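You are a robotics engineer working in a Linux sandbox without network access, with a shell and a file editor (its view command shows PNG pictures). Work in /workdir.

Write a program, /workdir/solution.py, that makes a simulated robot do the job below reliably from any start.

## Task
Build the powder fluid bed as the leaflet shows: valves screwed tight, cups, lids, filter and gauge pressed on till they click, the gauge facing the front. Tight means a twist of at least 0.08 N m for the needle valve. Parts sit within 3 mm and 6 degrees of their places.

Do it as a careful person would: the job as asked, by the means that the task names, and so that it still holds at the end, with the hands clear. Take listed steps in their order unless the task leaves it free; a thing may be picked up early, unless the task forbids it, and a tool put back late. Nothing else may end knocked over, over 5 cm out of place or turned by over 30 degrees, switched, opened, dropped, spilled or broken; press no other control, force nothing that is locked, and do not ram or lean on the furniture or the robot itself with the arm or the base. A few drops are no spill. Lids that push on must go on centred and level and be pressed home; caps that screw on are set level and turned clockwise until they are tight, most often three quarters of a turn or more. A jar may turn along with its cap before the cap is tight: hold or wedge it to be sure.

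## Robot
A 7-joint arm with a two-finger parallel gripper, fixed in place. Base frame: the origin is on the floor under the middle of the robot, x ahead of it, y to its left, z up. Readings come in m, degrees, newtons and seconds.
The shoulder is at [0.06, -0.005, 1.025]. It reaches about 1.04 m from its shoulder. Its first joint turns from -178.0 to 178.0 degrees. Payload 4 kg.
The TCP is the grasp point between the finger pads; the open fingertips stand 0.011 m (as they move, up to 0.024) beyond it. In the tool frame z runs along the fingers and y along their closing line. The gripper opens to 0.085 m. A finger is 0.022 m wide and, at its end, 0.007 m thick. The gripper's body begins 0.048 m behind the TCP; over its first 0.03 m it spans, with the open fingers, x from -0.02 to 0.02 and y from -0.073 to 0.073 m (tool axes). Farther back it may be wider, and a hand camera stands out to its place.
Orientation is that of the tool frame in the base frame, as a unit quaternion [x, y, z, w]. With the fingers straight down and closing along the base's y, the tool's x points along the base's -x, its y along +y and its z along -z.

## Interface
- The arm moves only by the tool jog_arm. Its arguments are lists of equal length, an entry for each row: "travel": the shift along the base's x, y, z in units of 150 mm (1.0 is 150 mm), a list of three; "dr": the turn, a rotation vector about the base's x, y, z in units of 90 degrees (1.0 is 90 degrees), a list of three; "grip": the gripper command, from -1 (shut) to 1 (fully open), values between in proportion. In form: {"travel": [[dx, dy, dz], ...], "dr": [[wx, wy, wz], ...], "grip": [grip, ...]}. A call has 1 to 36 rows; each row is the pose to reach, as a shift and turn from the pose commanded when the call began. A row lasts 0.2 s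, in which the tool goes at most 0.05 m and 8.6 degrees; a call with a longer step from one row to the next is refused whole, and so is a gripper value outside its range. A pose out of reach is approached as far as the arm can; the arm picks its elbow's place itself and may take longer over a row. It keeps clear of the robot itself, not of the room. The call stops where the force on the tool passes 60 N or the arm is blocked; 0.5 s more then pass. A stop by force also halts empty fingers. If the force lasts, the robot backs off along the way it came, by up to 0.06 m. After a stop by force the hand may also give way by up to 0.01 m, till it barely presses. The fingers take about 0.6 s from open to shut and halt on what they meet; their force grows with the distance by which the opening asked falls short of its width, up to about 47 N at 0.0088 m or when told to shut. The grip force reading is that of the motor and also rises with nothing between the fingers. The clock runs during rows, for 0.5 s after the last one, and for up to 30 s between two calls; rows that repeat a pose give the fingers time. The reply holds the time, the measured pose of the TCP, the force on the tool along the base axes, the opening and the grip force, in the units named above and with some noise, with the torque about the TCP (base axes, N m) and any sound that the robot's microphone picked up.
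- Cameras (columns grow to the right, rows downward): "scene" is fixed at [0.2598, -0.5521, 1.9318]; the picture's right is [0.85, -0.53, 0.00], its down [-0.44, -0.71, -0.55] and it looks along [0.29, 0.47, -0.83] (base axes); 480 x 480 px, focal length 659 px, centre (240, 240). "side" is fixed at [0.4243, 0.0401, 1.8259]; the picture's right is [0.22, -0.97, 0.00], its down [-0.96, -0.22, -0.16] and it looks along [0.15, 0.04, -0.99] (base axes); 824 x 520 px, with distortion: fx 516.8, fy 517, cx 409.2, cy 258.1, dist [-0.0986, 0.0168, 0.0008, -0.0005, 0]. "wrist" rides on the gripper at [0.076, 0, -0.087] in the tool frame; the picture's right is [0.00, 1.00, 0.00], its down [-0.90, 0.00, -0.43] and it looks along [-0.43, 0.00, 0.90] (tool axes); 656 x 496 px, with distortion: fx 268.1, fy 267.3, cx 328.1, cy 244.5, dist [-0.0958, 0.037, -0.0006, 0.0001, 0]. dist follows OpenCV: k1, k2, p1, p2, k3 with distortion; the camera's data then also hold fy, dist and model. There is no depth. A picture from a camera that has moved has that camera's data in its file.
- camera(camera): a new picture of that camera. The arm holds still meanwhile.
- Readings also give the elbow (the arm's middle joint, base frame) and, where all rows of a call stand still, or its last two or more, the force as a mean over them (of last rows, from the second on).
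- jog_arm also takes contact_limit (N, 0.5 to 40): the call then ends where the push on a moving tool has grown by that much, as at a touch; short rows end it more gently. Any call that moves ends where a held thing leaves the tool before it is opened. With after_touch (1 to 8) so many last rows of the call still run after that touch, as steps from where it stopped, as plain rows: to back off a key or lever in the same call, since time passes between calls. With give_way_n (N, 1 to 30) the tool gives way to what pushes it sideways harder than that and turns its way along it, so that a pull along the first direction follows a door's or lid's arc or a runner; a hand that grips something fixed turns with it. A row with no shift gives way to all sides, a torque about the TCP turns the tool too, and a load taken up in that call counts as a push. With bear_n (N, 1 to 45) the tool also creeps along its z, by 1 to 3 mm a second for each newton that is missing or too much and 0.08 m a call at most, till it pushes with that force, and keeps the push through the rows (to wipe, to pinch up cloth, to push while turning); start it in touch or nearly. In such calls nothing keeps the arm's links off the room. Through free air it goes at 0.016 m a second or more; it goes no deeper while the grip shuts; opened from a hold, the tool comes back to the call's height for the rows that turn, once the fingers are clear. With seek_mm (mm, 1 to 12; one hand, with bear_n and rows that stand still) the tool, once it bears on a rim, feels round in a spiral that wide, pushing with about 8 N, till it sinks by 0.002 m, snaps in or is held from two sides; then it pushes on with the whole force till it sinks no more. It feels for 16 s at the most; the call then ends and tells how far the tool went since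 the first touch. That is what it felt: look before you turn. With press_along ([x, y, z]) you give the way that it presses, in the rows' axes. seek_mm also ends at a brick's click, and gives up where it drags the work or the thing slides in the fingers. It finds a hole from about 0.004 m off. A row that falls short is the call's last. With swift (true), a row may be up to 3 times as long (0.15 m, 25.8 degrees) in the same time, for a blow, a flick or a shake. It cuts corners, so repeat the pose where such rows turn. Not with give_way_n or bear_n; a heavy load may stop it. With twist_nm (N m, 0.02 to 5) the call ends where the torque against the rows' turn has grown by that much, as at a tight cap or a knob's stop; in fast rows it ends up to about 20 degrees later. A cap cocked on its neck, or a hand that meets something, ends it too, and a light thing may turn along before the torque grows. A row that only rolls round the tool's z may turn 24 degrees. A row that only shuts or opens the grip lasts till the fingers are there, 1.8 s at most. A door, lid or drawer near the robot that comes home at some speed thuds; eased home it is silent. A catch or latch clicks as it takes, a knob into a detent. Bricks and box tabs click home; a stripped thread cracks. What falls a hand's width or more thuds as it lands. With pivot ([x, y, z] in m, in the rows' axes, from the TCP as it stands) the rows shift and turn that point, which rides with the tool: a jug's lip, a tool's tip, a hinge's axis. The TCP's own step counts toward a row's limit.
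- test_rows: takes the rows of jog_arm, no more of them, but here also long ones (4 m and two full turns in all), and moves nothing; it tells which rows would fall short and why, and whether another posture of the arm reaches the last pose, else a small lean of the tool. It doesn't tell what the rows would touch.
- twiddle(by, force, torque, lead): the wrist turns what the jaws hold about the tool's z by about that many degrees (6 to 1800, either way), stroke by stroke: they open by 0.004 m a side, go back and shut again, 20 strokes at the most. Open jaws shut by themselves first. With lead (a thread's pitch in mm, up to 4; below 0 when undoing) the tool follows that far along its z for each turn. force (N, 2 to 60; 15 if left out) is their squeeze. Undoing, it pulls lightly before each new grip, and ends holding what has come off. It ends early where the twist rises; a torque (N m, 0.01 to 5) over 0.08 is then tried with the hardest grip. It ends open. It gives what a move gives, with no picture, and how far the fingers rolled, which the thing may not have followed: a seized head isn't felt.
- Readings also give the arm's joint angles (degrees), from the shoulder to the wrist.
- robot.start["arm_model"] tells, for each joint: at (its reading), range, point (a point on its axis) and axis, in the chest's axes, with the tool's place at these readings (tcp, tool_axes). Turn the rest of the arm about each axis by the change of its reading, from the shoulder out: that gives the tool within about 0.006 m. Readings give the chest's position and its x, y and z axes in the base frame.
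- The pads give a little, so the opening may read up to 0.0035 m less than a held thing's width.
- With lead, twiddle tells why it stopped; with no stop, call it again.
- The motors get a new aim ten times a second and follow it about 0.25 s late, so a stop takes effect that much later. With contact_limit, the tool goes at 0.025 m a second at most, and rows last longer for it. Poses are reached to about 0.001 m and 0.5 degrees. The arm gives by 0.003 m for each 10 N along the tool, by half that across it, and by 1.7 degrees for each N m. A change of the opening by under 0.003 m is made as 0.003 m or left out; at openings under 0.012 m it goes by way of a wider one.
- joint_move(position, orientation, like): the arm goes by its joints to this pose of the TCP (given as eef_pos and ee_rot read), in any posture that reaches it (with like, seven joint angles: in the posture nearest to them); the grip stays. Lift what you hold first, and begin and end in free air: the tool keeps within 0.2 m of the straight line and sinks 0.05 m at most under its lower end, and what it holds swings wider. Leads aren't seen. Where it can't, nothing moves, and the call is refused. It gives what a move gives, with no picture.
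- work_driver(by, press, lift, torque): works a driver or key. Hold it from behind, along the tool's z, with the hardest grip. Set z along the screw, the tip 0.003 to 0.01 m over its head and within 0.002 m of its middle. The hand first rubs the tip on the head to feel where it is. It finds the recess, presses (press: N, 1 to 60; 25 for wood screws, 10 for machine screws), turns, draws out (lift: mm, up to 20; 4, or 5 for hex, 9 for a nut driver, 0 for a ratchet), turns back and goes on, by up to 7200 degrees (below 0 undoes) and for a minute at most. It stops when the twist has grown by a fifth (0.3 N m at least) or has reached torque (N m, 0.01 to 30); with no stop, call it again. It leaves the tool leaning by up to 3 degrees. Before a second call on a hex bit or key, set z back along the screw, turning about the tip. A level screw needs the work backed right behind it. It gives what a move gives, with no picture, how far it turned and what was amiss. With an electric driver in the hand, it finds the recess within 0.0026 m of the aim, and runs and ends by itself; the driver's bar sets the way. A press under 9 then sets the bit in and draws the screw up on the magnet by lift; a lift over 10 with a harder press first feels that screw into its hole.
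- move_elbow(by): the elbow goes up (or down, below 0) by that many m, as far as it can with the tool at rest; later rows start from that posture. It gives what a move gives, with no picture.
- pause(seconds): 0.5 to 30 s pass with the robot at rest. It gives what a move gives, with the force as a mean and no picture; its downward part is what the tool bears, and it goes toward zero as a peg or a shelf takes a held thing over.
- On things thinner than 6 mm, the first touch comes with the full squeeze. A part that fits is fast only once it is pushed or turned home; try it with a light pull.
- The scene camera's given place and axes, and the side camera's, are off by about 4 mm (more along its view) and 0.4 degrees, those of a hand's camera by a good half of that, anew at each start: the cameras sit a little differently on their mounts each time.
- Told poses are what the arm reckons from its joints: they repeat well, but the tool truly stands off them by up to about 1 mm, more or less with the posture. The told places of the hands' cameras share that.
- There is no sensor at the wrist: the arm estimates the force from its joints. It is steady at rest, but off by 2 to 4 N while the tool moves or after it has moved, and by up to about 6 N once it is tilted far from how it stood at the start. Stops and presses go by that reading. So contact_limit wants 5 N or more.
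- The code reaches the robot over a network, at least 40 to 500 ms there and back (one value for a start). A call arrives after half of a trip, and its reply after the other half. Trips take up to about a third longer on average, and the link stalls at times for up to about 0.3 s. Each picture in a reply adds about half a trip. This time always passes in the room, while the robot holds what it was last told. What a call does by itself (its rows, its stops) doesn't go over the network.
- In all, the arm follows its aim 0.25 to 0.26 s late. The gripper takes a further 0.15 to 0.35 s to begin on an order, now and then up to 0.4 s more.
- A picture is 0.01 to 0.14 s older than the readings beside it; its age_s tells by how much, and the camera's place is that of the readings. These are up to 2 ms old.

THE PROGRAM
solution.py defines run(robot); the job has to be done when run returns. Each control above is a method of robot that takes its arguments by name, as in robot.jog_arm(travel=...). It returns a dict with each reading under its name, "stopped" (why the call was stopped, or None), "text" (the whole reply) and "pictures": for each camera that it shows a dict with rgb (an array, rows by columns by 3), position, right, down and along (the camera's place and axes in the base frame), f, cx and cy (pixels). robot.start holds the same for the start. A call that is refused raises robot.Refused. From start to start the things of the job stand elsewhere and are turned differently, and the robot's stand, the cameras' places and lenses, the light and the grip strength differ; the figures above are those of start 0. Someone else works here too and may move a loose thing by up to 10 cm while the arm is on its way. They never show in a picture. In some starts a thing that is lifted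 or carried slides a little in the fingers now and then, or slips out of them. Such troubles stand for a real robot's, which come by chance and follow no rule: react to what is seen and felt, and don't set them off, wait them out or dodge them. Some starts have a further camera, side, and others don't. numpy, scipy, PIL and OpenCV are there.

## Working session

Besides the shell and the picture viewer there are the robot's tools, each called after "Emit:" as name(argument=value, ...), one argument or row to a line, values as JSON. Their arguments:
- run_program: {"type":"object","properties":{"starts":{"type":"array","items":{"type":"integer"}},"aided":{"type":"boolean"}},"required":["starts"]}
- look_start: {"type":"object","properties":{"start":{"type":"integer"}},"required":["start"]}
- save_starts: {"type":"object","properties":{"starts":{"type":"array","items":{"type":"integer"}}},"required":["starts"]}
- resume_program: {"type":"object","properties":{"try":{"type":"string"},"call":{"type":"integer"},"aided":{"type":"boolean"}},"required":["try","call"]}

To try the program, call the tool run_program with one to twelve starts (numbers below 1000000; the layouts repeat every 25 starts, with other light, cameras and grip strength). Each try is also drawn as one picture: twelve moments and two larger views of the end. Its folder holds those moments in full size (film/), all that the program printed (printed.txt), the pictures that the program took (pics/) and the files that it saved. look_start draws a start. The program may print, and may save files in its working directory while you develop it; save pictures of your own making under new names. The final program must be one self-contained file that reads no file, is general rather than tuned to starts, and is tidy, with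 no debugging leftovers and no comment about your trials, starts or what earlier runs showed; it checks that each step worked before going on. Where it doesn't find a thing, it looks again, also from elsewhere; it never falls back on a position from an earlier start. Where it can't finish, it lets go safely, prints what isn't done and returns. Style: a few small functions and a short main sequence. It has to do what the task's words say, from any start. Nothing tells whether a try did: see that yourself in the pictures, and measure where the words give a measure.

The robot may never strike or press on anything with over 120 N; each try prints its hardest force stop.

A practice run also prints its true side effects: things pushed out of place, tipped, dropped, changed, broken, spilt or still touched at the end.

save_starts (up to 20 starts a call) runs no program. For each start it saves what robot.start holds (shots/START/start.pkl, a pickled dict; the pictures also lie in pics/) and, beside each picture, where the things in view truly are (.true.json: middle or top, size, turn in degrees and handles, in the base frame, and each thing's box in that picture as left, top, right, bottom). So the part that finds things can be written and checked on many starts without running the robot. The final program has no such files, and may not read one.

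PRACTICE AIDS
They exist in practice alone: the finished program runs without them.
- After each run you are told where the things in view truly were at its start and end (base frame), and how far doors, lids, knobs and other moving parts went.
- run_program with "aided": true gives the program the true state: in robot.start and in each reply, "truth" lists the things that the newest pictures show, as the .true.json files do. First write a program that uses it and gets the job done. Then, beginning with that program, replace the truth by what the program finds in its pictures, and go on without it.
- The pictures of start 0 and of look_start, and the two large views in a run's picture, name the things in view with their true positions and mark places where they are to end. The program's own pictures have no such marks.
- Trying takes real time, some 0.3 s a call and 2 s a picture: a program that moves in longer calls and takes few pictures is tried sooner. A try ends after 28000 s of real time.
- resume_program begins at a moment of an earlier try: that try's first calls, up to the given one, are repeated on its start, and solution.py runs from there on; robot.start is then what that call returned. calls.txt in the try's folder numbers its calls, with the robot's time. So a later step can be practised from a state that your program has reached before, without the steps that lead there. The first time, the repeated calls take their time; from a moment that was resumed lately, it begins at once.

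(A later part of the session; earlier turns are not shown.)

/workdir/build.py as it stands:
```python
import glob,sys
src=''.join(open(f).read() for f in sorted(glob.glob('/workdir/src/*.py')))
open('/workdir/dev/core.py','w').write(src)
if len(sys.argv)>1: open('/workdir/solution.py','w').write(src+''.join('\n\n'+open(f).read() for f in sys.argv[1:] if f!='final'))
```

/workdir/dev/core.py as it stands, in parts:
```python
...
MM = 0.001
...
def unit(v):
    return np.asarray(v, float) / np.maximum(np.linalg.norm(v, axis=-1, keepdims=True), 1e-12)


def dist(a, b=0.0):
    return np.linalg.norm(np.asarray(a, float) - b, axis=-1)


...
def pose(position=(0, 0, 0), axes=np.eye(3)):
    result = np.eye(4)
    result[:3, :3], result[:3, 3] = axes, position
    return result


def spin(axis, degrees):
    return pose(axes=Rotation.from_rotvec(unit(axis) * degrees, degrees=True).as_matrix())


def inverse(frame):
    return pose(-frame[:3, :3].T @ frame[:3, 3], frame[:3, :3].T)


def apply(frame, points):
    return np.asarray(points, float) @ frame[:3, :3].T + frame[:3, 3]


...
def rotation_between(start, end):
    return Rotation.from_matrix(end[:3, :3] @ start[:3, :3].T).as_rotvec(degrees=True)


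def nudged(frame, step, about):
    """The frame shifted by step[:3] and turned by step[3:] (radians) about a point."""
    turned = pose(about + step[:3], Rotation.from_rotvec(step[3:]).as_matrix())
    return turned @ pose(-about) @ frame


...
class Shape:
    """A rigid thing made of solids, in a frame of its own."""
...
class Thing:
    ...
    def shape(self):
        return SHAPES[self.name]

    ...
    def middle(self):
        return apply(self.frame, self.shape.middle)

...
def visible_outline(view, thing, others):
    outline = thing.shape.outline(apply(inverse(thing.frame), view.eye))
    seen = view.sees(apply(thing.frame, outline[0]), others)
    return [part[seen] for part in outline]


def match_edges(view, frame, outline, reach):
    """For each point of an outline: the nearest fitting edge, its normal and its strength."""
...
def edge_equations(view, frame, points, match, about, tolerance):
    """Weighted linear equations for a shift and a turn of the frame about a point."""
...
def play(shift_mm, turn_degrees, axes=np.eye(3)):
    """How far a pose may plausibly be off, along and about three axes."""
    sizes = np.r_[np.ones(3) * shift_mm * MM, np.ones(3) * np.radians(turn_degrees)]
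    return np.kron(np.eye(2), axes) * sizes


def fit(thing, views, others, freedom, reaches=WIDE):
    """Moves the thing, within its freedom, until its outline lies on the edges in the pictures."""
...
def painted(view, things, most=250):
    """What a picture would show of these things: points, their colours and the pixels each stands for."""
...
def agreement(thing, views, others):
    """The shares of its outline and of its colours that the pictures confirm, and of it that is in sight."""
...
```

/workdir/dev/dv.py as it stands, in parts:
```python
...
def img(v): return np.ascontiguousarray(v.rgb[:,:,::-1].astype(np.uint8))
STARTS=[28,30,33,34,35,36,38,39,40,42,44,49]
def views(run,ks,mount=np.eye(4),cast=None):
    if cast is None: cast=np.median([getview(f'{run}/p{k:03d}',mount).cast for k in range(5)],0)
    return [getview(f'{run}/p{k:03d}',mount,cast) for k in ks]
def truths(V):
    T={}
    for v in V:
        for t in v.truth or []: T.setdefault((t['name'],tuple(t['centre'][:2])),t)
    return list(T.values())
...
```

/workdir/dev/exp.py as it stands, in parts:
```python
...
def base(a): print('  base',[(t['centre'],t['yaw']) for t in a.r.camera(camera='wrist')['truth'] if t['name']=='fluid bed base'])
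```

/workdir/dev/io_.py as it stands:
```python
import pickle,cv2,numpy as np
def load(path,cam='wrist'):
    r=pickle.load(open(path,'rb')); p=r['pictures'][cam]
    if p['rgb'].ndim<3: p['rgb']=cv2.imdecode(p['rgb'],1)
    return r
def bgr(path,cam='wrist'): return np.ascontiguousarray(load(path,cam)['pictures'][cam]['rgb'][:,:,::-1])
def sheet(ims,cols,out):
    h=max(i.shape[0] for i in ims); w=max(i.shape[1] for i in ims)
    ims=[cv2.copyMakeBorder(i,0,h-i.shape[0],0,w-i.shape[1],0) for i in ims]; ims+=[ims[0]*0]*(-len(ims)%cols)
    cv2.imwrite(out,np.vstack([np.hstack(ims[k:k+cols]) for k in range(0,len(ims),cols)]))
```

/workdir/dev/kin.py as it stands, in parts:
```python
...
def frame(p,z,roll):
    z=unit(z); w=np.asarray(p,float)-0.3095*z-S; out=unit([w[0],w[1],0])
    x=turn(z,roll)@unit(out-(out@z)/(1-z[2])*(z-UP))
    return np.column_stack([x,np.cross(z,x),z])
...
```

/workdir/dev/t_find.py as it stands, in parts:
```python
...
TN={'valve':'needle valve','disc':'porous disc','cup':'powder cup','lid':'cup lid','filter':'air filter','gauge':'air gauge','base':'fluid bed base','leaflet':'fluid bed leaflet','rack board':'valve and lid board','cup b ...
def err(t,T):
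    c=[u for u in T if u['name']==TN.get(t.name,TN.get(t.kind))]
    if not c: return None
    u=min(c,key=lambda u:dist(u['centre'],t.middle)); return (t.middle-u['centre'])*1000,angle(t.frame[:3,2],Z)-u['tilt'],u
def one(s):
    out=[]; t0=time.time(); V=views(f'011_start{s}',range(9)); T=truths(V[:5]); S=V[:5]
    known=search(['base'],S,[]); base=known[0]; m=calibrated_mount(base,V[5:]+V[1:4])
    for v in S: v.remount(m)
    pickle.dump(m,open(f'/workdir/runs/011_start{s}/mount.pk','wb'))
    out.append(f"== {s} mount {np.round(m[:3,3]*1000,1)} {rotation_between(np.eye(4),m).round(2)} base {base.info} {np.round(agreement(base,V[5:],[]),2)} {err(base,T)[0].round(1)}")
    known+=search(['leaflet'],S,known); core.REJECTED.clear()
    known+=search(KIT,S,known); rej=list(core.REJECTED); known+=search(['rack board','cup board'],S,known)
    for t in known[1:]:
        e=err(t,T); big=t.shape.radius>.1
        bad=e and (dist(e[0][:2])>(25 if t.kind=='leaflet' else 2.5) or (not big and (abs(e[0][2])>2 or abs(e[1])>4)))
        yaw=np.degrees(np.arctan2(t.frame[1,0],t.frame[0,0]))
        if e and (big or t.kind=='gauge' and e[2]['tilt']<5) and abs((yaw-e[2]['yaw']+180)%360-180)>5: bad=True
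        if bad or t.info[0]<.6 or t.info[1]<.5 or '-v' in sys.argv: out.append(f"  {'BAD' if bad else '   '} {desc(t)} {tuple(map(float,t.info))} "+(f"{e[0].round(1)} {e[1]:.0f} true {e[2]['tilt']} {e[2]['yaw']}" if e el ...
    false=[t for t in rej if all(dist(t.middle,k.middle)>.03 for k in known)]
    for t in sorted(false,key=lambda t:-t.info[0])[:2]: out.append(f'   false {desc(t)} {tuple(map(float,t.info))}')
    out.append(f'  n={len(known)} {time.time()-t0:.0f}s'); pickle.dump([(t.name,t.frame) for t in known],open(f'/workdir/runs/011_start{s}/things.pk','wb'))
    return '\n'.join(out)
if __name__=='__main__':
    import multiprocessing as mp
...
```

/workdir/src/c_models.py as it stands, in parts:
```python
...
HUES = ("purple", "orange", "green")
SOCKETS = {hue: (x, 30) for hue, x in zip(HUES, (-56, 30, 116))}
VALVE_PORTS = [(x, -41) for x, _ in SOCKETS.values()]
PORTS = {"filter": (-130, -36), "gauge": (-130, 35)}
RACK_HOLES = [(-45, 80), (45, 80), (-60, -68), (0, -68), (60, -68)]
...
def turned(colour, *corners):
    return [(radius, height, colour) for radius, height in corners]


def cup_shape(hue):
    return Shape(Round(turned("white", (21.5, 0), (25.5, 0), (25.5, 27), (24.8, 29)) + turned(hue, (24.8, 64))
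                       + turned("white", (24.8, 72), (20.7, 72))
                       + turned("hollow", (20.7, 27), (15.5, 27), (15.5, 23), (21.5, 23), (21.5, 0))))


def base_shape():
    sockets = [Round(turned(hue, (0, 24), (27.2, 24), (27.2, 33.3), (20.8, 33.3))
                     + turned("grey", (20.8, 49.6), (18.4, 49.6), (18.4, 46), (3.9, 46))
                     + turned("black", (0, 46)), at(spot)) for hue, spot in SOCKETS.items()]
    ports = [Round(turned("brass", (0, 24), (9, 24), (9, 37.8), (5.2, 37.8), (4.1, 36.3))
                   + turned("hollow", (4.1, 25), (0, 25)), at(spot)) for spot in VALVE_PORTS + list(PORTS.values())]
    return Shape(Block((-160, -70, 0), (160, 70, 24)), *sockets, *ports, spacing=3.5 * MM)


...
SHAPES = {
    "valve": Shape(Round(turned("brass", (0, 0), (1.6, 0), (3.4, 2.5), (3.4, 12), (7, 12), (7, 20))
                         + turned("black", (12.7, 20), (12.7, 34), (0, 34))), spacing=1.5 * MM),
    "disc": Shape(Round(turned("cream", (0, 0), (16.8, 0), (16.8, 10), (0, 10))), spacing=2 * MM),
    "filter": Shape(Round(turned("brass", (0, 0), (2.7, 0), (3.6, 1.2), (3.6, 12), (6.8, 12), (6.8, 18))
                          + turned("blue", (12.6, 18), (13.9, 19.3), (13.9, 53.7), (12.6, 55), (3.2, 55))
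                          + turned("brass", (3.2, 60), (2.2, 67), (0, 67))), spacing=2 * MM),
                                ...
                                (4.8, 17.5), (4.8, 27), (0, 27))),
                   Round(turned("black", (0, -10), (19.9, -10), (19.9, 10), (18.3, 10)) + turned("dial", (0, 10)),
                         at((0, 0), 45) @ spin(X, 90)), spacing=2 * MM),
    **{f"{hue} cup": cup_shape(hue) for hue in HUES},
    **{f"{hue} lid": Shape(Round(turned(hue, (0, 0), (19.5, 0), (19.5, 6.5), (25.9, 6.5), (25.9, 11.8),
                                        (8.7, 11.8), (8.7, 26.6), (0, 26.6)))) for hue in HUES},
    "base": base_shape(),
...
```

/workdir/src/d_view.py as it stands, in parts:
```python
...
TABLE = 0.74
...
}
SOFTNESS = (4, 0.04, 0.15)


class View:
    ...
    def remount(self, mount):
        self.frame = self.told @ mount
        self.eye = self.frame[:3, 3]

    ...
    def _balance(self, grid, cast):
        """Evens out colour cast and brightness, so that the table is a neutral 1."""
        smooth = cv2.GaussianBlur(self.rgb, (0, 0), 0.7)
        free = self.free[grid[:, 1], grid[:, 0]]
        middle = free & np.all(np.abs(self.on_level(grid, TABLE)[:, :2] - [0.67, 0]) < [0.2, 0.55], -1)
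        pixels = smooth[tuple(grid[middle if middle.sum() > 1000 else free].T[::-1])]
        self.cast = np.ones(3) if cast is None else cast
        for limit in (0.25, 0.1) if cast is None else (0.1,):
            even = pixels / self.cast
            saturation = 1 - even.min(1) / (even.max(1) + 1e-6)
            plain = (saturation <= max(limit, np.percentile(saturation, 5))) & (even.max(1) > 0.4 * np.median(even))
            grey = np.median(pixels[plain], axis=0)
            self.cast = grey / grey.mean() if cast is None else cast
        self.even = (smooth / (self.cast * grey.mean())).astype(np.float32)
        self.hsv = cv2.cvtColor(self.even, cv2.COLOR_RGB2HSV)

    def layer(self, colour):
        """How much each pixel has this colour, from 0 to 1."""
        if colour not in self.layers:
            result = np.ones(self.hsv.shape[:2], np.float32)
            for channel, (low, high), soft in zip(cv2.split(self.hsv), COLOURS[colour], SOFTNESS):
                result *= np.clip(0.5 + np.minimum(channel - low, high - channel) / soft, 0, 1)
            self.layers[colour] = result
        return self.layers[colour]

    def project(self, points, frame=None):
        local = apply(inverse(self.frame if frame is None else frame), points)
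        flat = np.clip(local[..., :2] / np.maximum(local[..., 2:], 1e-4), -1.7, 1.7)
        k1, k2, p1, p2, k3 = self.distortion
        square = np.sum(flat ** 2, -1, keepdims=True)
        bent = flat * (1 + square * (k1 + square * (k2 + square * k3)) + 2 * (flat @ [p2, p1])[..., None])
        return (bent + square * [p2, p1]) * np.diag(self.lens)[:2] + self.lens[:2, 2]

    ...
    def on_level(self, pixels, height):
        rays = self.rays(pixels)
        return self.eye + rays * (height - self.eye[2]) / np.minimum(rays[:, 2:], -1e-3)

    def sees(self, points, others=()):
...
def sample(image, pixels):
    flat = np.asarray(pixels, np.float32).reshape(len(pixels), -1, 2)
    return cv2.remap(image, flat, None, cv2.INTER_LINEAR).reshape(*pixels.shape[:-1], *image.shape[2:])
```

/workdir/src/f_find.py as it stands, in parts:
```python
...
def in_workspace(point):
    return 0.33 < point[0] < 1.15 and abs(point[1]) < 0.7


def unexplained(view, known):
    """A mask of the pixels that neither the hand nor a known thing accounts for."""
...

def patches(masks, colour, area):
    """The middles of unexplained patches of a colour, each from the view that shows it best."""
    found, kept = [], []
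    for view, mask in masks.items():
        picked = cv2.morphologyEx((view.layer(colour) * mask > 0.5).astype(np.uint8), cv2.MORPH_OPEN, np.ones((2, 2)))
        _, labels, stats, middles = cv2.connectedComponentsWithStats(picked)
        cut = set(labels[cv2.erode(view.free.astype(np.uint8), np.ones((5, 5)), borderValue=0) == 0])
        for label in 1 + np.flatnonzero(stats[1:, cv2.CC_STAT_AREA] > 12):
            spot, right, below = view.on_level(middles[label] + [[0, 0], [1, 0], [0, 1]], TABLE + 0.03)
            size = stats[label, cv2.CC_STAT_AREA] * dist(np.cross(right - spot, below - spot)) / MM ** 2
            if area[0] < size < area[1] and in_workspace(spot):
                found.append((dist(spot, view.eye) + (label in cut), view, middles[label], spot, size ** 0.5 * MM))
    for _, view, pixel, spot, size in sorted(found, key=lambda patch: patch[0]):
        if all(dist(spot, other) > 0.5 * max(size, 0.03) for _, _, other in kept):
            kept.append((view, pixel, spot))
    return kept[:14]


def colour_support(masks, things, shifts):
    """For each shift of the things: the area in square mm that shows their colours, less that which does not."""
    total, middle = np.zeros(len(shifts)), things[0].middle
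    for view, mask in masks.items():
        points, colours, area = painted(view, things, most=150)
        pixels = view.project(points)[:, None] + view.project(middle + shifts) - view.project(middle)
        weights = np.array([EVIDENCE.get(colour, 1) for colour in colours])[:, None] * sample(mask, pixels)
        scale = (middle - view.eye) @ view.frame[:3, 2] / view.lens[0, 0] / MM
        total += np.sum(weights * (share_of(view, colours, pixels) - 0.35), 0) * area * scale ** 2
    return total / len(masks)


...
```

View /workdir/v/a.png

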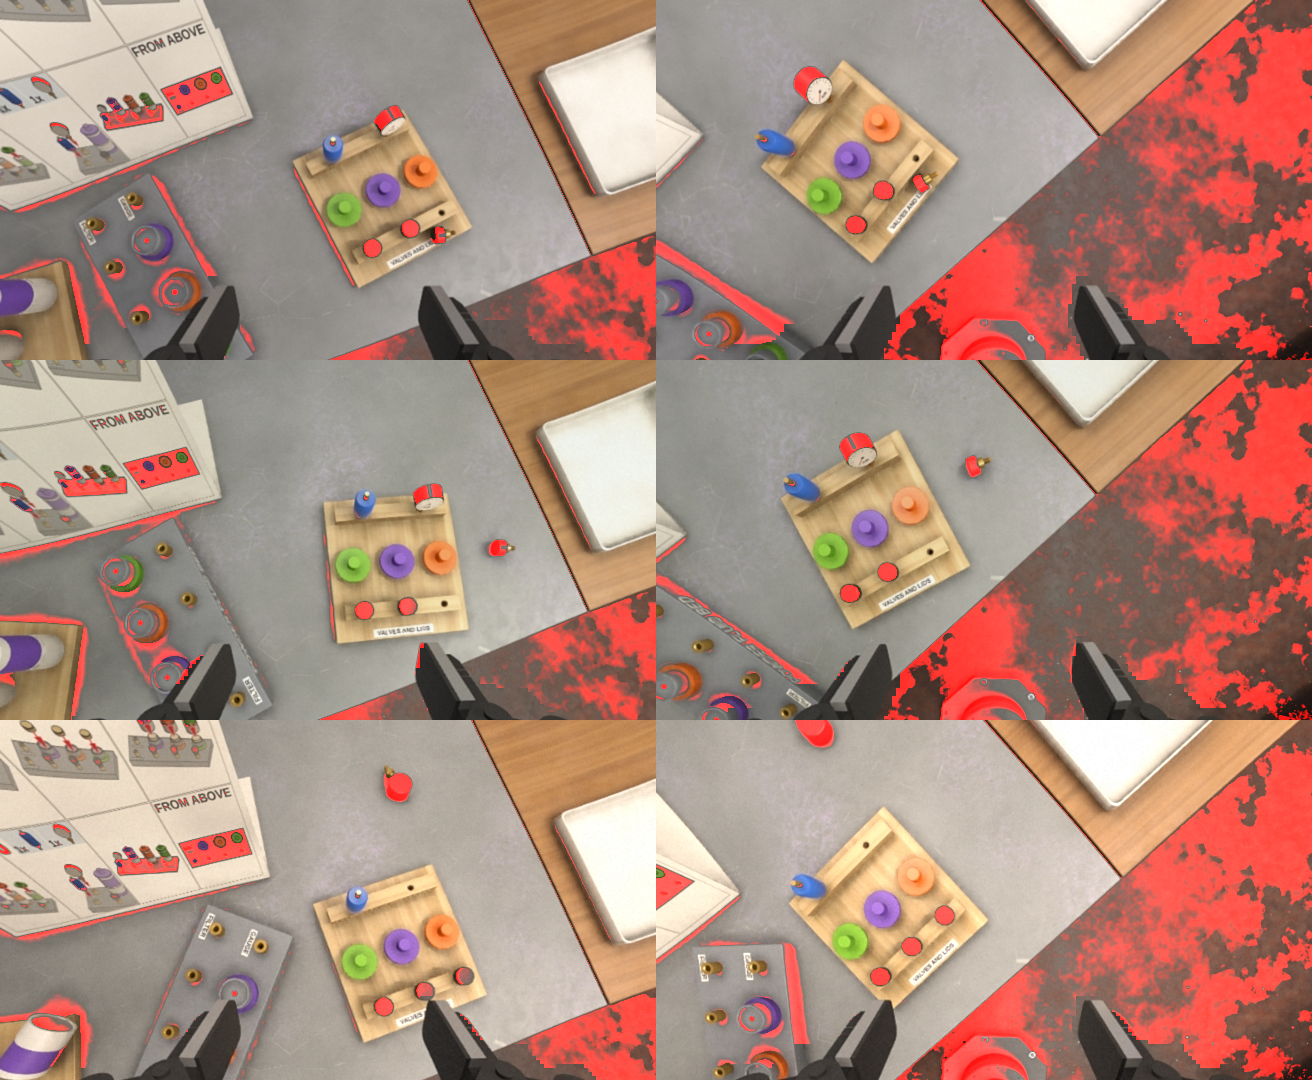

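```bash
cd /workdir/dev; cat > t_cal.py <<'E'
# mount from parts at their true heights, then each base feature fitted freely
from dv import *
from t_find import TN,err
def joint(things,frees,V,prior=(2,2,4,.4)):
    starts=[t.frame for t in things]; n=len(things); st=np.zeros(6*n+6); ms=np.diag(play(prior[:3],prior[3]))
    m0=inverse(V[0].told)@V[0].frame
    for reach in (5,3.5,2.5,2.5,1.5,1.5):
        M=[]
        for i,t in enumerate(things):
            for v in V:
                o=visible_outline(v,t,[u for u in things if u is not t])
                if len(o[0])>10: M.append((i,v,o[0],match_edges(v,t.frame,o,reach)))
        for _ in range(2):
            N=np.eye(len(st)); g=-st.copy()
            for i,v,p,mt in M:
                t=things[i]; r,e=edge_equations(v,t.frame,p,mt,apply(starts[i],t.shape.middle),.6*reach); own,_=edge_equations(v,t.frame,p,mt,v.eye,.6*reach)
                R=np.zeros((len(r),len(st))); R[:,6*i:6*i+6]=r@frees[i]; R[:,-6:]=-own@np.kron(np.eye(2),v.frame[:3,:3])*ms
                N+=R.T@R; g+=R.T@e
            st+=np.linalg.solve(N,g)
            for i,t in enumerate(things): t.frame=nudged(starts[i],frees[i]@st[6*i:6*i+6],apply(starts[i],t.shape.middle))
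            m=m0@nudged(np.eye(4),st[-6:]*ms,np.zeros(3))
            for v in V: v.remount(m)
    return m
def one(s):
    run=f'011_start{s}'; m=pickle.load(open(f'/workdir/runs/{run}/mount.pk','rb')); V=views(run,range(14),m); T=truths(V[:5])
    th=[Thing(*a) for a in pickle.load(open(f'/workdir/runs/{run}/things.pk','rb'))]; base=th[0]; P=[]
    for t in th:
        e=err(t,T)
        if t.kind in('lid','cup','filter') and dist(e[0])<6 and e[2]['tilt']==0:
            z={'lid':.752,'cup':.752,'filter':.755}[t.kind]; t.frame=pose([*t.middle[:2],z]); P.append(t)
    m2=joint([base]+P,[play((5,5,10),(.01,.01,2))]+[play((5,5,.05),.01)]*len(P),V)
    out=f'{s} old {np.round(m[:3,3]*1e3,1)} new {np.round(m2[:3,3]*1e3,1)} {rotation_between(np.eye(4),m2).round(2)} base z {base.frame[2,3]*1e3:.1f}'
    F=[]
    for k,sol in enumerate(base.shape.solids[1:]):
        SHAPES['f']=Shape(sol,spacing=1.5*MM); t=Thing('f',base.frame); fit(t,V,P,play(3,.01),(3.5,2.5,1.5,1.5)); F.append((inverse(base.frame)@t.frame)[:3,3]*1e3)
    pickle.dump(m2,open(f'/workdir/runs/{run}/mount2.pk','wb'))
    return out,F
if __name__=='__main__':
    import multiprocessing as mp
    R=mp.Pool(2).map(one,[28,30,33,34,35,36,39,40,42,44,49])
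    for r in R: print(r[0])
    F=np.array([r[1] for r in R]); print(F.mean(0).round(2)); print(F.std(0).round(2))
E
time python3 t_cal.py
```

```text
28 old [-2.2 -0.3 -3.9] new [-0.5 -0.2 -2.4] [0.27 0.12 0.17] base z 739.7
30 old [2.2 3.1 3.9] new [2.  1.6 5.5] [-0.02  0.11 -0.06] base z 739.8
33 old [-1.1  0.4 -4.6] new [-0.4  0.2 -2.6] [-0.09  0.05 -0.06] base z 739.4
34 old [-1.5 -2.  -0.5] new [-0.7 -2.3  1.5] [-0.03 -0.12 -0.01] base z 740.3
35 old [-0.7  1.5 -4. ] new [-0.3  0.6 -2.3] [ 0.22  0.12 -0.03] base z 739.4
36 old [ 0.9  1.4 -0.9] new [1.4 1.  0.5] [-0.2  -0.04 -0.03] base z 739.4
39 old [ 1.2  0.8 -6.7] new [ 0.4 -0.3 -5. ] [ 0.16 -0.32  0.08] base z 740.5
40 old [ 0.6 -0.2 -3.8] new [ 0.1 -0.9 -1.6] [0.1  0.45 0.24] base z 739.0
42 old [ 1.   0.2 -6.5] new [ 1.1 -0.4 -4.4] [-0.04  0.35 -0.05] base z 739.1
44 old [-1.1  3.5 -1.8] new [-1.2  2.4 -0.2] [-0.09 -0.06 -0.12] base z 740.6
49 old [ 0.7 -1.1 -2.8] new [ 0.7 -1.6 -1.1] [-0.17  0.07  0.09] base z 739.5
[[ 0.56 -0.34  0.88]
 [-0.33 -0.31  1.07]
 [-1.27 -0.27  0.97]
 [ 0.59  0.64  0.74]
 [-0.36  0.63  0.75]
 [-1.3   0.67  0.77]
 [ 1.62  0.65  0.89]
 [ 1.52 -0.39  0.75]]
[[0.12 0.22 0.66]
 [0.13 0.2  0.54]
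 [0.22 0.18 0.5 ]
 [0.13 0.16 0.59]
 [0.16 0.15 0.59]
 [0.21 0.16 0.62]
 [0.19 0.17 0.66]
 [0.14 0.22 0.61]]
real	0m51.524s
user	1m23.751s
sys	0m3.850s
```

```bash
cd /workdir; cat > dev/ed.py <<'E'
def sub(f,a,b,n=1):
    f='/workdir/'+f; s=open(f).read(); assert a in s,(f,a); open(f,'w').write(s.replace(a,b) if n==0 else s.replace(a,b,n))
E
python3 - <<'E'
import sys; sys.path.insert(0,'/workdir/dev')
from ed import sub
sub('src/c_models.py','zip(HUES, (-56, 30, 116))','zip(HUES, (-55, 30, 115))')
sub('src/c_models.py','[(x, -41) for','[(x, -40) for')
sub('src/c_models.py','{"filter": (-130, -36), "gauge": (-130, 35)}','{"filter": (-128, -35), "gauge": (-128, 35)}')
sub('src/c_models.py','''(27.2, 24), (27.2, 33.3), (20.8, 33.3))
                     + turned("grey", (20.8, 49.6), (18.4, 49.6), (18.4, 46), (3.9, 46))''','''(27, 24), (27, 34), (20.6, 34))
                     + turned("grey", (20.6, 50), (18.2, 50), (18.2, 46), (3.9, 46))''')
sub('src/c_models.py','(9, 37.8), (5.2, 37.8), (4.1, 36.3)','(9, 38), (5.2, 38), (4.1, 36.5)')
E
python3 build.py; cd dev; cat > t_prof.py <<'E'
from dv import *
from t_find import TN,err
from t_cal import joint
ZB={'lid':.752,'cup':.752,'filter':.755,'valve':.755,'gauge':.755,'disc':.758}
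def one(s):
    run=f'011_start{s}'; m=pickle.load(open(f'/workdir/runs/{run}/mount2.pk','rb')); V=views(run,range(14),m); T=truths(V[:5])
    th=[Thing(*a) for a in pickle.load(open(f'/workdir/runs/{run}/things.pk','rb'))]; base=th[0]; P=[]; F=[]
    for t in th:
        e=err(t,T)
        if t.kind in ZB and dist(e[0])<6 and e[2]['tilt']==0:
            t.frame=pose([*(t.middle[:2]),ZB[t.kind]],spin(Z,e[2]['yaw'])[:3,:3]); P.append(t); F.append(play((5,5,.05),(.01,.01,2)))
    m2=joint([base]+P,[play((5,5,.05),(.01,.01,2))]+F,V); pickle.dump(m2,open(f'/workdir/runs/{run}/mount2.pk','wb'))
    E={}
    for t in [base]+P:
        for v in V:
            o=visible_outline(v,t,[u for u in [base]+P if u is not t])
            if len(o[0])<10 or dist(v.eye,t.middle)>.3: continue
            tg,nn,st=match_edges(v,t.frame,o,2.5); W=apply(t.frame,o[0]); px=v.project(W); e=np.sum((tg-px)*nn,-1)
            for j,sol in enumerate(t.shape.solids):
                if not isinstance(sol,Round): continue
                L=apply(sol.back,o[0]); rz=np.c_[np.hypot(L[:,0],L[:,1]),L[:,2]]; R=(t.frame@sol.frame)[:3,:3]
                er=unit(L*[1,1,0])@R.T; ez=R[:,2]; J=np.c_[[np.sum((v.project(W+1e-5*d)-px)*nn,-1)/1e-2 for d in(er,ez)]].T
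                for k,(a,b) in enumerate(zip(sol.corners,sol.corners[1:])):
                    u=np.clip((rz-a)@(b-a)/dist(a,b)**2,0,1); on=dist(rz,a+u[:,None]*(b-a))<1e-6
                    for key,mk in ((('c',*np.round(a*1e3,1).tolist()),on&(u<1e-4)),(('s',*np.round(a*1e3,1).tolist()),on&(u>1e-4)&(u<.9999))):
                        mk=mk&(st>.5)&(np.abs(e)<1.6)
                        if mk.any(): E.setdefault((t.kind,*key),[]).append(np.c_[J[mk],e[mk]])
    return f'{s} {np.round(m2[:3,3]*1e3,1)} {rotation_between(np.eye(4),m2).round(2)}',{k:np.vstack(v) for k,v in E.items()}
if __name__=='__main__':
    import multiprocessing as mp
    R=mp.Pool(2).map(one,[28,30,33,34,35,36,39,40,42,44,49]); print([r[0] for r in R])
    for k in sorted({k for r in R for k in r[1]}):
        A=np.vstack([r[1][k] for r in R if k in r[1]])
        if len(A)>150:
            J=A[:,:2]*([1,0] if k[1]=='s' else 1); x=np.linalg.solve(J.T@J+np.eye(2),J.T@A[:,2]); print(k,len(A),x.round(2),'rms px',(A[:,2]-J@x).std().round(2))
E
time python3 t_prof.py
```

```text
['28 [-0.2 -0.5 -2.5] [0.2  0.09 0.16]', '30 [1.9 1.4 5.9] [-0.09  0.09 -0.08]', '33 [-0.4  0.2 -2.6] [-0.14  0.03 -0.05]', '34 [-0.6 -2.2  1.5] [-0.01 -0.15 -0.01]', '35 [-0.1  0.5 -2.2] [ 0.17  0.1  -0.02]', '36 [1.5 0.9 0.6] [-0.22 -0.07 -0.05]', '39 [ 0.4 -0.3 -4.9] [ 0.14 -0.31  0.1 ]', '40 [ 0.2 -0.8 -1.4] [0.09 0.44 0.23]', '42 [ 1.1 -0.3 -4.4] [-0.06  0.35 -0.06]', '44 [-1.1  2.3 -0.1] [-0.11 -0.08 -0.13]', '49 [ 0.8 -1.6 -0.9] [-0.16  0.06  0.09]']
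('base', 'c', 3.9, 46.0) 1013 [-0.19  0.34] rms px 0.39
('base', 'c', 4.1, 25.0) 234 [ 0.43 -1.41] rms px 0.68
('base', 'c', 4.1, 36.5) 1457 [0.2  0.29] rms px 0.53
('base', 'c', 5.2, 38.0) 1441 [-0.41  0.2 ] rms px 0.61
('base', 'c', 9.0, 24.0) 1383 [-0.24 -0.29] rms px 0.44
('base', 'c', 9.0, 38.0) 3153 [0.01 0.07] rms px 0.39
('base', 'c', 18.2, 46.0) 2091 [ 0.57 -1.29] rms px 0.86
('base', 'c', 18.2, 50.0) 3856 [-0.05 -0.51] rms px 0.55
('base', 'c', 20.6, 34.0) 1585 [ 0.18 -0.42] rms px 0.47
('base', 'c', 20.6, 50.0) 4031 [-0.03  0.03] rms px 0.54
('base', 'c', 27.0, 24.0) 1917 [-0.34 -0.8 ] rms px 0.53
('base', 'c', 27.0, 34.0) 5009 [ 0.08 -0.02] rms px 0.48
('base', 's', 9.0, 24.0) 1479 [-0.28  0.  ] rms px 0.53
('base', 's', 20.6, 34.0) 1158 [-0.08  0.  ] rms px 0.64
('base', 's', 27.0, 24.0) 699 [-0.01  0.  ] rms px 0.41
('cup', 'c', 15.5, 23.0) 664 [ 0.18 -1.06] rms px 0.43
('cup', 'c', 15.5, 27.0) 836 [ 0.  -2.3] rms px 0.56
('cup', 'c', 20.7, 27.0) 994 [-0.06 -0.18] rms px 0.3
('cup', 'c', 20.7, 72.0) 1544 [ 0.05 -0.24] rms px 0.66
('cup', 'c', 24.8, 29.0) 405 [-0.34  0.44] rms px 0.69
('cup', 'c', 24.8, 64.0) 323 [-0.39 -0.75] rms px 0.56
('cup', 'c', 24.8, 72.0) 2031 [-0.17  0.08] rms px 0.42
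('cup', 'c', 25.5, 0.0) 515 [0.02 0.75] rms px 0.48
('cup', 'c', 25.5, 27.0) 206 [-0.13 -1.64] rms px 0.85
('cup', 's', 24.8, 29.0) 609 [-0.21  0.  ] rms px 0.6
('cup', 's', 25.5, 0.0) 437 [0.1 0. ] rms px 0.7
('disc', 'c', 16.8, 0.0) 607 [-0.4  -0.14] rms px 0.65
('disc', 'c', 16.8, 10.0) 3091 [-0.15 -0.26] rms px 0.37
('disc', 's', 16.8, 0.0) 566 [-0.37  0.  ] rms px 0.41
('filter', 'c', 13.9, 19.3) 356 [-0.07  1.16] rms px 0.53
('filter', 'c', 13.9, 53.7) 410 [-0.16 -1.04] rms px 0.42
('filter', 's', 13.9, 19.3) 831 [-0.16  0.  ] rms px 0.54
('gauge', 'c', 18.3, 10.0) 606 [-0.18  0.02] rms px 0.54
('gauge', 'c', 19.9, -10.0) 613 [-0.35 -0.01] rms px 0.63
('gauge', 'c', 19.9, 10.0) 701 [-0.24 -0.05] rms px 0.66
('gauge', 's', 19.9, -10.0) 359 [-0.12  0.  ] rms px 0.46
('lid', 'c', 8.7, 11.8) 876 [0.18 0.07] rms px 0.51
('lid', 'c', 8.7, 26.6) 1851 [-0.21 -0.48] rms px 0.6
('lid', 'c', 25.9, 6.5) 1461 [-0.62 -1.14] rms px 0.63
('lid', 'c', 25.9, 11.8) 6102 [-0.12 -0.19] rms px 0.52
('lid', 's', 8.7, 11.8) 873 [-0.15  0.  ] rms px 0.81
('lid', 's', 25.9, 6.5) 381 [-0.16  0.  ] rms px 0.53
('valve', 'c', 7.0, 12.0) 242 [-0.01  0.26] rms px 0.45
('valve', 'c', 12.7, 20.0) 1387 [-0.47  0.09] rms px 0.47
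('valve', 'c', 12.7, 34.0) 2949 [-0.2  -0.34] rms px 0.62
('valve', 's', 12.7, 20.0) 1017 [-0.12  0.  ] rms px 0.39
real	1m2.195s
user	1m45.920s
sys	0m3.923s
```

```bash
cd /workdir; python3 - <<'E'
import sys; sys.path.insert(0,'/workdir/dev')
from ed import sub
f='src/c_models.py'
sub(f,'(12.7, 20), (12.7, 34), (0, 34)','(12.5, 20), (12.5, 33.7), (0, 33.7)')
sub(f,'(16.8, 0), (16.8, 10), (0, 10)','(16.6, 0), (16.6, 9.8), (0, 9.8)')
sub(f,'(25.5, 27), (24.8, 29)) + turned(hue, (24.8, 64))','(25.5, 26), (24.6, 29.4)) + turned(hue, (24.6, 63.3))')
sub(f,'(24.8, 72), (20.7, 72)','(24.6, 72), (20.7, 72)')
sub(f,'(15.5, 27), (15.5, 23), (21.5, 23)','(15.5, 25), (15.5, 22), (21.5, 22)')
sub(f,'(12.6, 18), (13.9, 19.3), (13.9, 53.7), (12.6, 55)','(12, 18), (13.75, 20.3), (13.75, 52.8), (12, 55)')
sub(f,'(19.9, -10), (19.9, 10), (18.3, 10)','(19.7, -10), (19.7, 10), (18.1, 10)')
sub(f,'''(19.5, 6.5), (25.9, 6.5), (25.9, 11.8),
                                        (8.7, 11.8), (8.7, 26.6), (0, 26.6)''','''(19.5, 6), (25.75, 6), (25.75, 11.6),
                                        (8.6, 11.6), (8.6, 26.2), (0, 26.2)''')
sub(f,'(5.2, 38), (4.1, 36.5)','(4.9, 38), (4.2, 36.7)')
sub(f,'(4.1, 25), (0, 25)','(4.2, 25), (0, 25)')
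E
python3 build.py; cat > /tmp/k.py <<'E'
import sys; sys.path.insert(0,'/workdir/dev')
from dv import *
tiles=[]
for s in (28,39,49):
    m=pickle.load(open(f'/workdir/runs/011_start{s}/mount2.pk','rb')); V=views(f'011_start{s}',range(5),m); T=truths(V)
    t=[t for t in T if t['name']=='needle valve' and t['tilt']==0][0]; th=Thing('valve',pose([*t['centre'][:2],.755]))
    for v in V[2:]:
        p,c,_=painted(v,[th]); px=v.project(p); h=sample(v.hsv,px[:,None])[:,0]; b=c=='black'; top=p[:,2]>.7885
        if not v.sees(p).any(): continue
        print(s,'n',b.sum(),(~b).sum(),'top',(b&top).sum(),np.percentile(h[b&top][:,1:],[25,75],axis=0).T.round(2).tolist(),'side',np.percentile(h[b&~top][:,1:],[25,75],axis=0).T.round(2).tolist() if (b&~top).any() else '',np.round(agreement(th,[v],[]),2))
        q=v.project(th.middle).round().astype(int); im=cv2.resize(cv2.copyMakeBorder(img(v),20,20,20,20,0)[q[1]:q[1]+40,q[0]:q[0]+40],None,fx=7,fy=7,interpolation=cv2.INTER_NEAREST)
        for a,k in zip(px,b): cv2.circle(im,tuple(((a-q+20.5)*7).astype(int)),1,(0,255,0) if k else (0,0,255),-1)
        tiles.append(im)
sheet(tiles,5,'/workdir/v/a.png')
E
python3 /tmp/k.py
```

```text
28 n 185 1 top 125 [[0.02, 0.09], [0.81, 0.84]] side [[0.24, 0.43], [0.34, 0.55]] [0.9  0.16 1.  ]
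28 n 152 0 top 146 [[0.02, 0.2], [0.51, 0.55]] side [[0.23, 0.27], [0.54, 0.56]] [0.98 0.87 1.  ]
28 n 189 0 top 133 [[0.02, 0.17], [0.37, 0.42]] side [[0.31, 0.4], [0.4, 0.7]] [0.88 0.71 1.  ]
39 n 197 7 top 125 [[0.02, 0.11], [0.79, 0.86]] side [[0.28, 0.38], [0.32, 0.7]] [0.82 0.2  1.  ]
39 n 171 0 top 140 [[0.02, 0.2], [0.6, 0.65]] side [[0.31, 0.36], [0.68, 0.84]] [0.93 0.7  1.  ]
39 n 181 0 top 140 [[0.02, 0.22], [0.45, 0.55]] side [[0.23, 0.35], [0.48, 0.74]] [0.85 0.74 1.  ]
49 n 189 4 top 122 [[0.02, 0.12], [0.76, 0.81]] side [[0.3, 0.39], [0.36, 0.73]] [0.65 0.19 1.  ]
49 n 162 0 top 144 [[0.02, 0.19], [0.53, 0.59]] side [[0.32, 0.35], [0.69, 0.87]] [0.84 0.77 1.  ]
49 n 183 0 top 131 [[0.03, 0.27], [0.43, 0.57]] side [[0.17, 0.37], [0.45, 0.63]] [0.73 0.71 1.  ]
```

View /workdir/v/a.png

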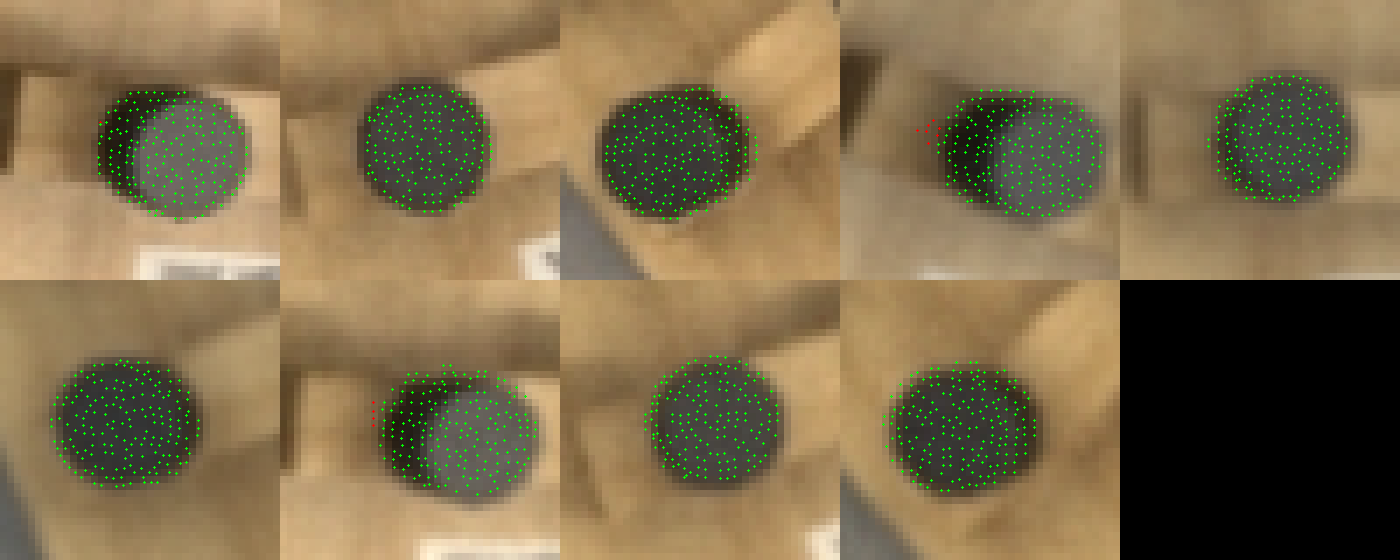

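```bash
cd /workdir; python3 - <<'E'
import sys,re; sys.path.insert(0,'/workdir/dev')
from ed import sub
f='src/d_view.py'
sub(f,'''        self.hsv = cv2.cvtColor(self.even, cv2.COLOR_RGB2HSV)
''','''        self.hsv = cv2.cvtColor(self.even, cv2.COLOR_RGB2HSV)
        self.hsv[..., 1] *= np.minimum(self.hsv[..., 2] / 0.6, 1)
''')
sub(f,'''            self.layers[colour] = result
''','''            self.layers[colour] = np.maximum(result, GLOSS * self.layer("grey")) if colour == "black" else result
''')
sub(f,'''SOFTNESS = (4, 0.04, 0.15)
''','''SOFTNESS = (4, 0.04, 0.15)
GLOSS = 0.38  # black plastic that mirrors the light looks grey
''')
s=open('/workdir/src/f_find.py').read()
a=s.index('def patches('); b=s.index('def colour_support')
s=s[:a]+'''def patches(masks, colour, area):
    """The middles of crisp, unexplained patches of a colour, each from the view that shows it best."""
    found, kept = [], []
    for view, mask in masks.items():
        picked = cv2.morphologyEx((view.layer(colour) * mask > 0.5).astype(np.uint8), cv2.MORPH_OPEN, np.ones((3, 3)))
        contrast = cv2.morphologyEx(view.even, cv2.MORPH_GRADIENT, np.ones((5, 5))).max(-1)
        inner = cv2.erode(view.free.astype(np.uint8), np.ones((5, 5)), borderValue=0)
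        for rim in cv2.findContours(picked, cv2.RETR_LIST, cv2.CHAIN_APPROX_NONE)[0]:
            moments, (columns, rows) = cv2.moments(rim), rim[:, 0].T
            if moments["m00"] < 12 or cv2.contourArea(rim, True) > 0:
                continue
            pixel = np.array([moments["m10"], moments["m01"]]) / moments["m00"]
            spot = view.on_level(pixel, TABLE + 0.03)[0]
            size = cv2.contourArea((view.on_level(rim, TABLE + 0.03)[:, :2] / MM).astype(np.float32))
            crispness = np.percentile(contrast[rows, columns], 20)
            if area[0] < size < area[1] and in_workspace(spot):
                rank = dist(spot, view.eye) + (not inner[rows, columns].all()) + (crispness < 0.2)
                found.append((rank, view, pixel, spot, size ** 0.5 * MM, min(crispness, 0.4) * size ** 0.5))
    for _, view, pixel, spot, size, merit in sorted(found, key=lambda patch: patch[0]):
        if all(dist(spot, other[3]) > 0.5 * max(size, 0.03) for other in kept):
            kept.append((merit, view, pixel, spot))
    return [patch[1:] for patch in sorted(kept, key=lambda patch: -patch[0])[:10]]


'''+s[b:]
open('/workdir/src/f_find.py','w').write(s)
E
python3 build.py; cat > /tmp/k.py <<'E'
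import sys; sys.path.insert(0,'/workdir/dev')
from dv import *
for s in STARTS:
    V=views(f'011_start{s}',range(5)); T=truths(V); th=[Thing(*a) for a in pickle.load(open(f'/workdir/runs/011_start{s}/things.pk','rb'))][:2]
    masks={v:unexplained(v,th) for v in V}; o=[]
    for c,ar in (('black',(150,4000)),('glare',(250,4000)),('cream',(250,2500))):
        o.append(c+':'+''.join(next((t['name'].split()[-1][0].upper() for t in T if dist(t['centre'][:2],sp[:2])<.025 and t['size'][0]<.1),'.') for v,p,sp in patches(masks,c,ar)))
    print(s,*o)
E
python3 /tmp/k.py
```

```text
28 black:....VV.VCG glare:.CC....... cream:DDD.
30 black:.CC..CG.V. glare:..CC cream:DDD
33 black:.C.VVG.CGV glare:C. cream:DDD.......
34 black:..VVVVV.G. glare: cream:DDD
35 black:.CC.GV.V.. glare:.. cream:DDD
36 black:..G..VVV.G glare:CC.. cream:DDD
38 black:.C.C..VV.V glare:..... cream:DDD....
39 black:..C.C...V. glare:G..C. cream:DDD
40 black:...GC..V.. glare:C.. cream:DDD...
42 black:.G.G.C..VC glare:.. cream:DDD
44 black:...CC.C..V glare:....C.... cream:DDD.......
49 black:..CG.VVV.. glare:... cream:DDD
```

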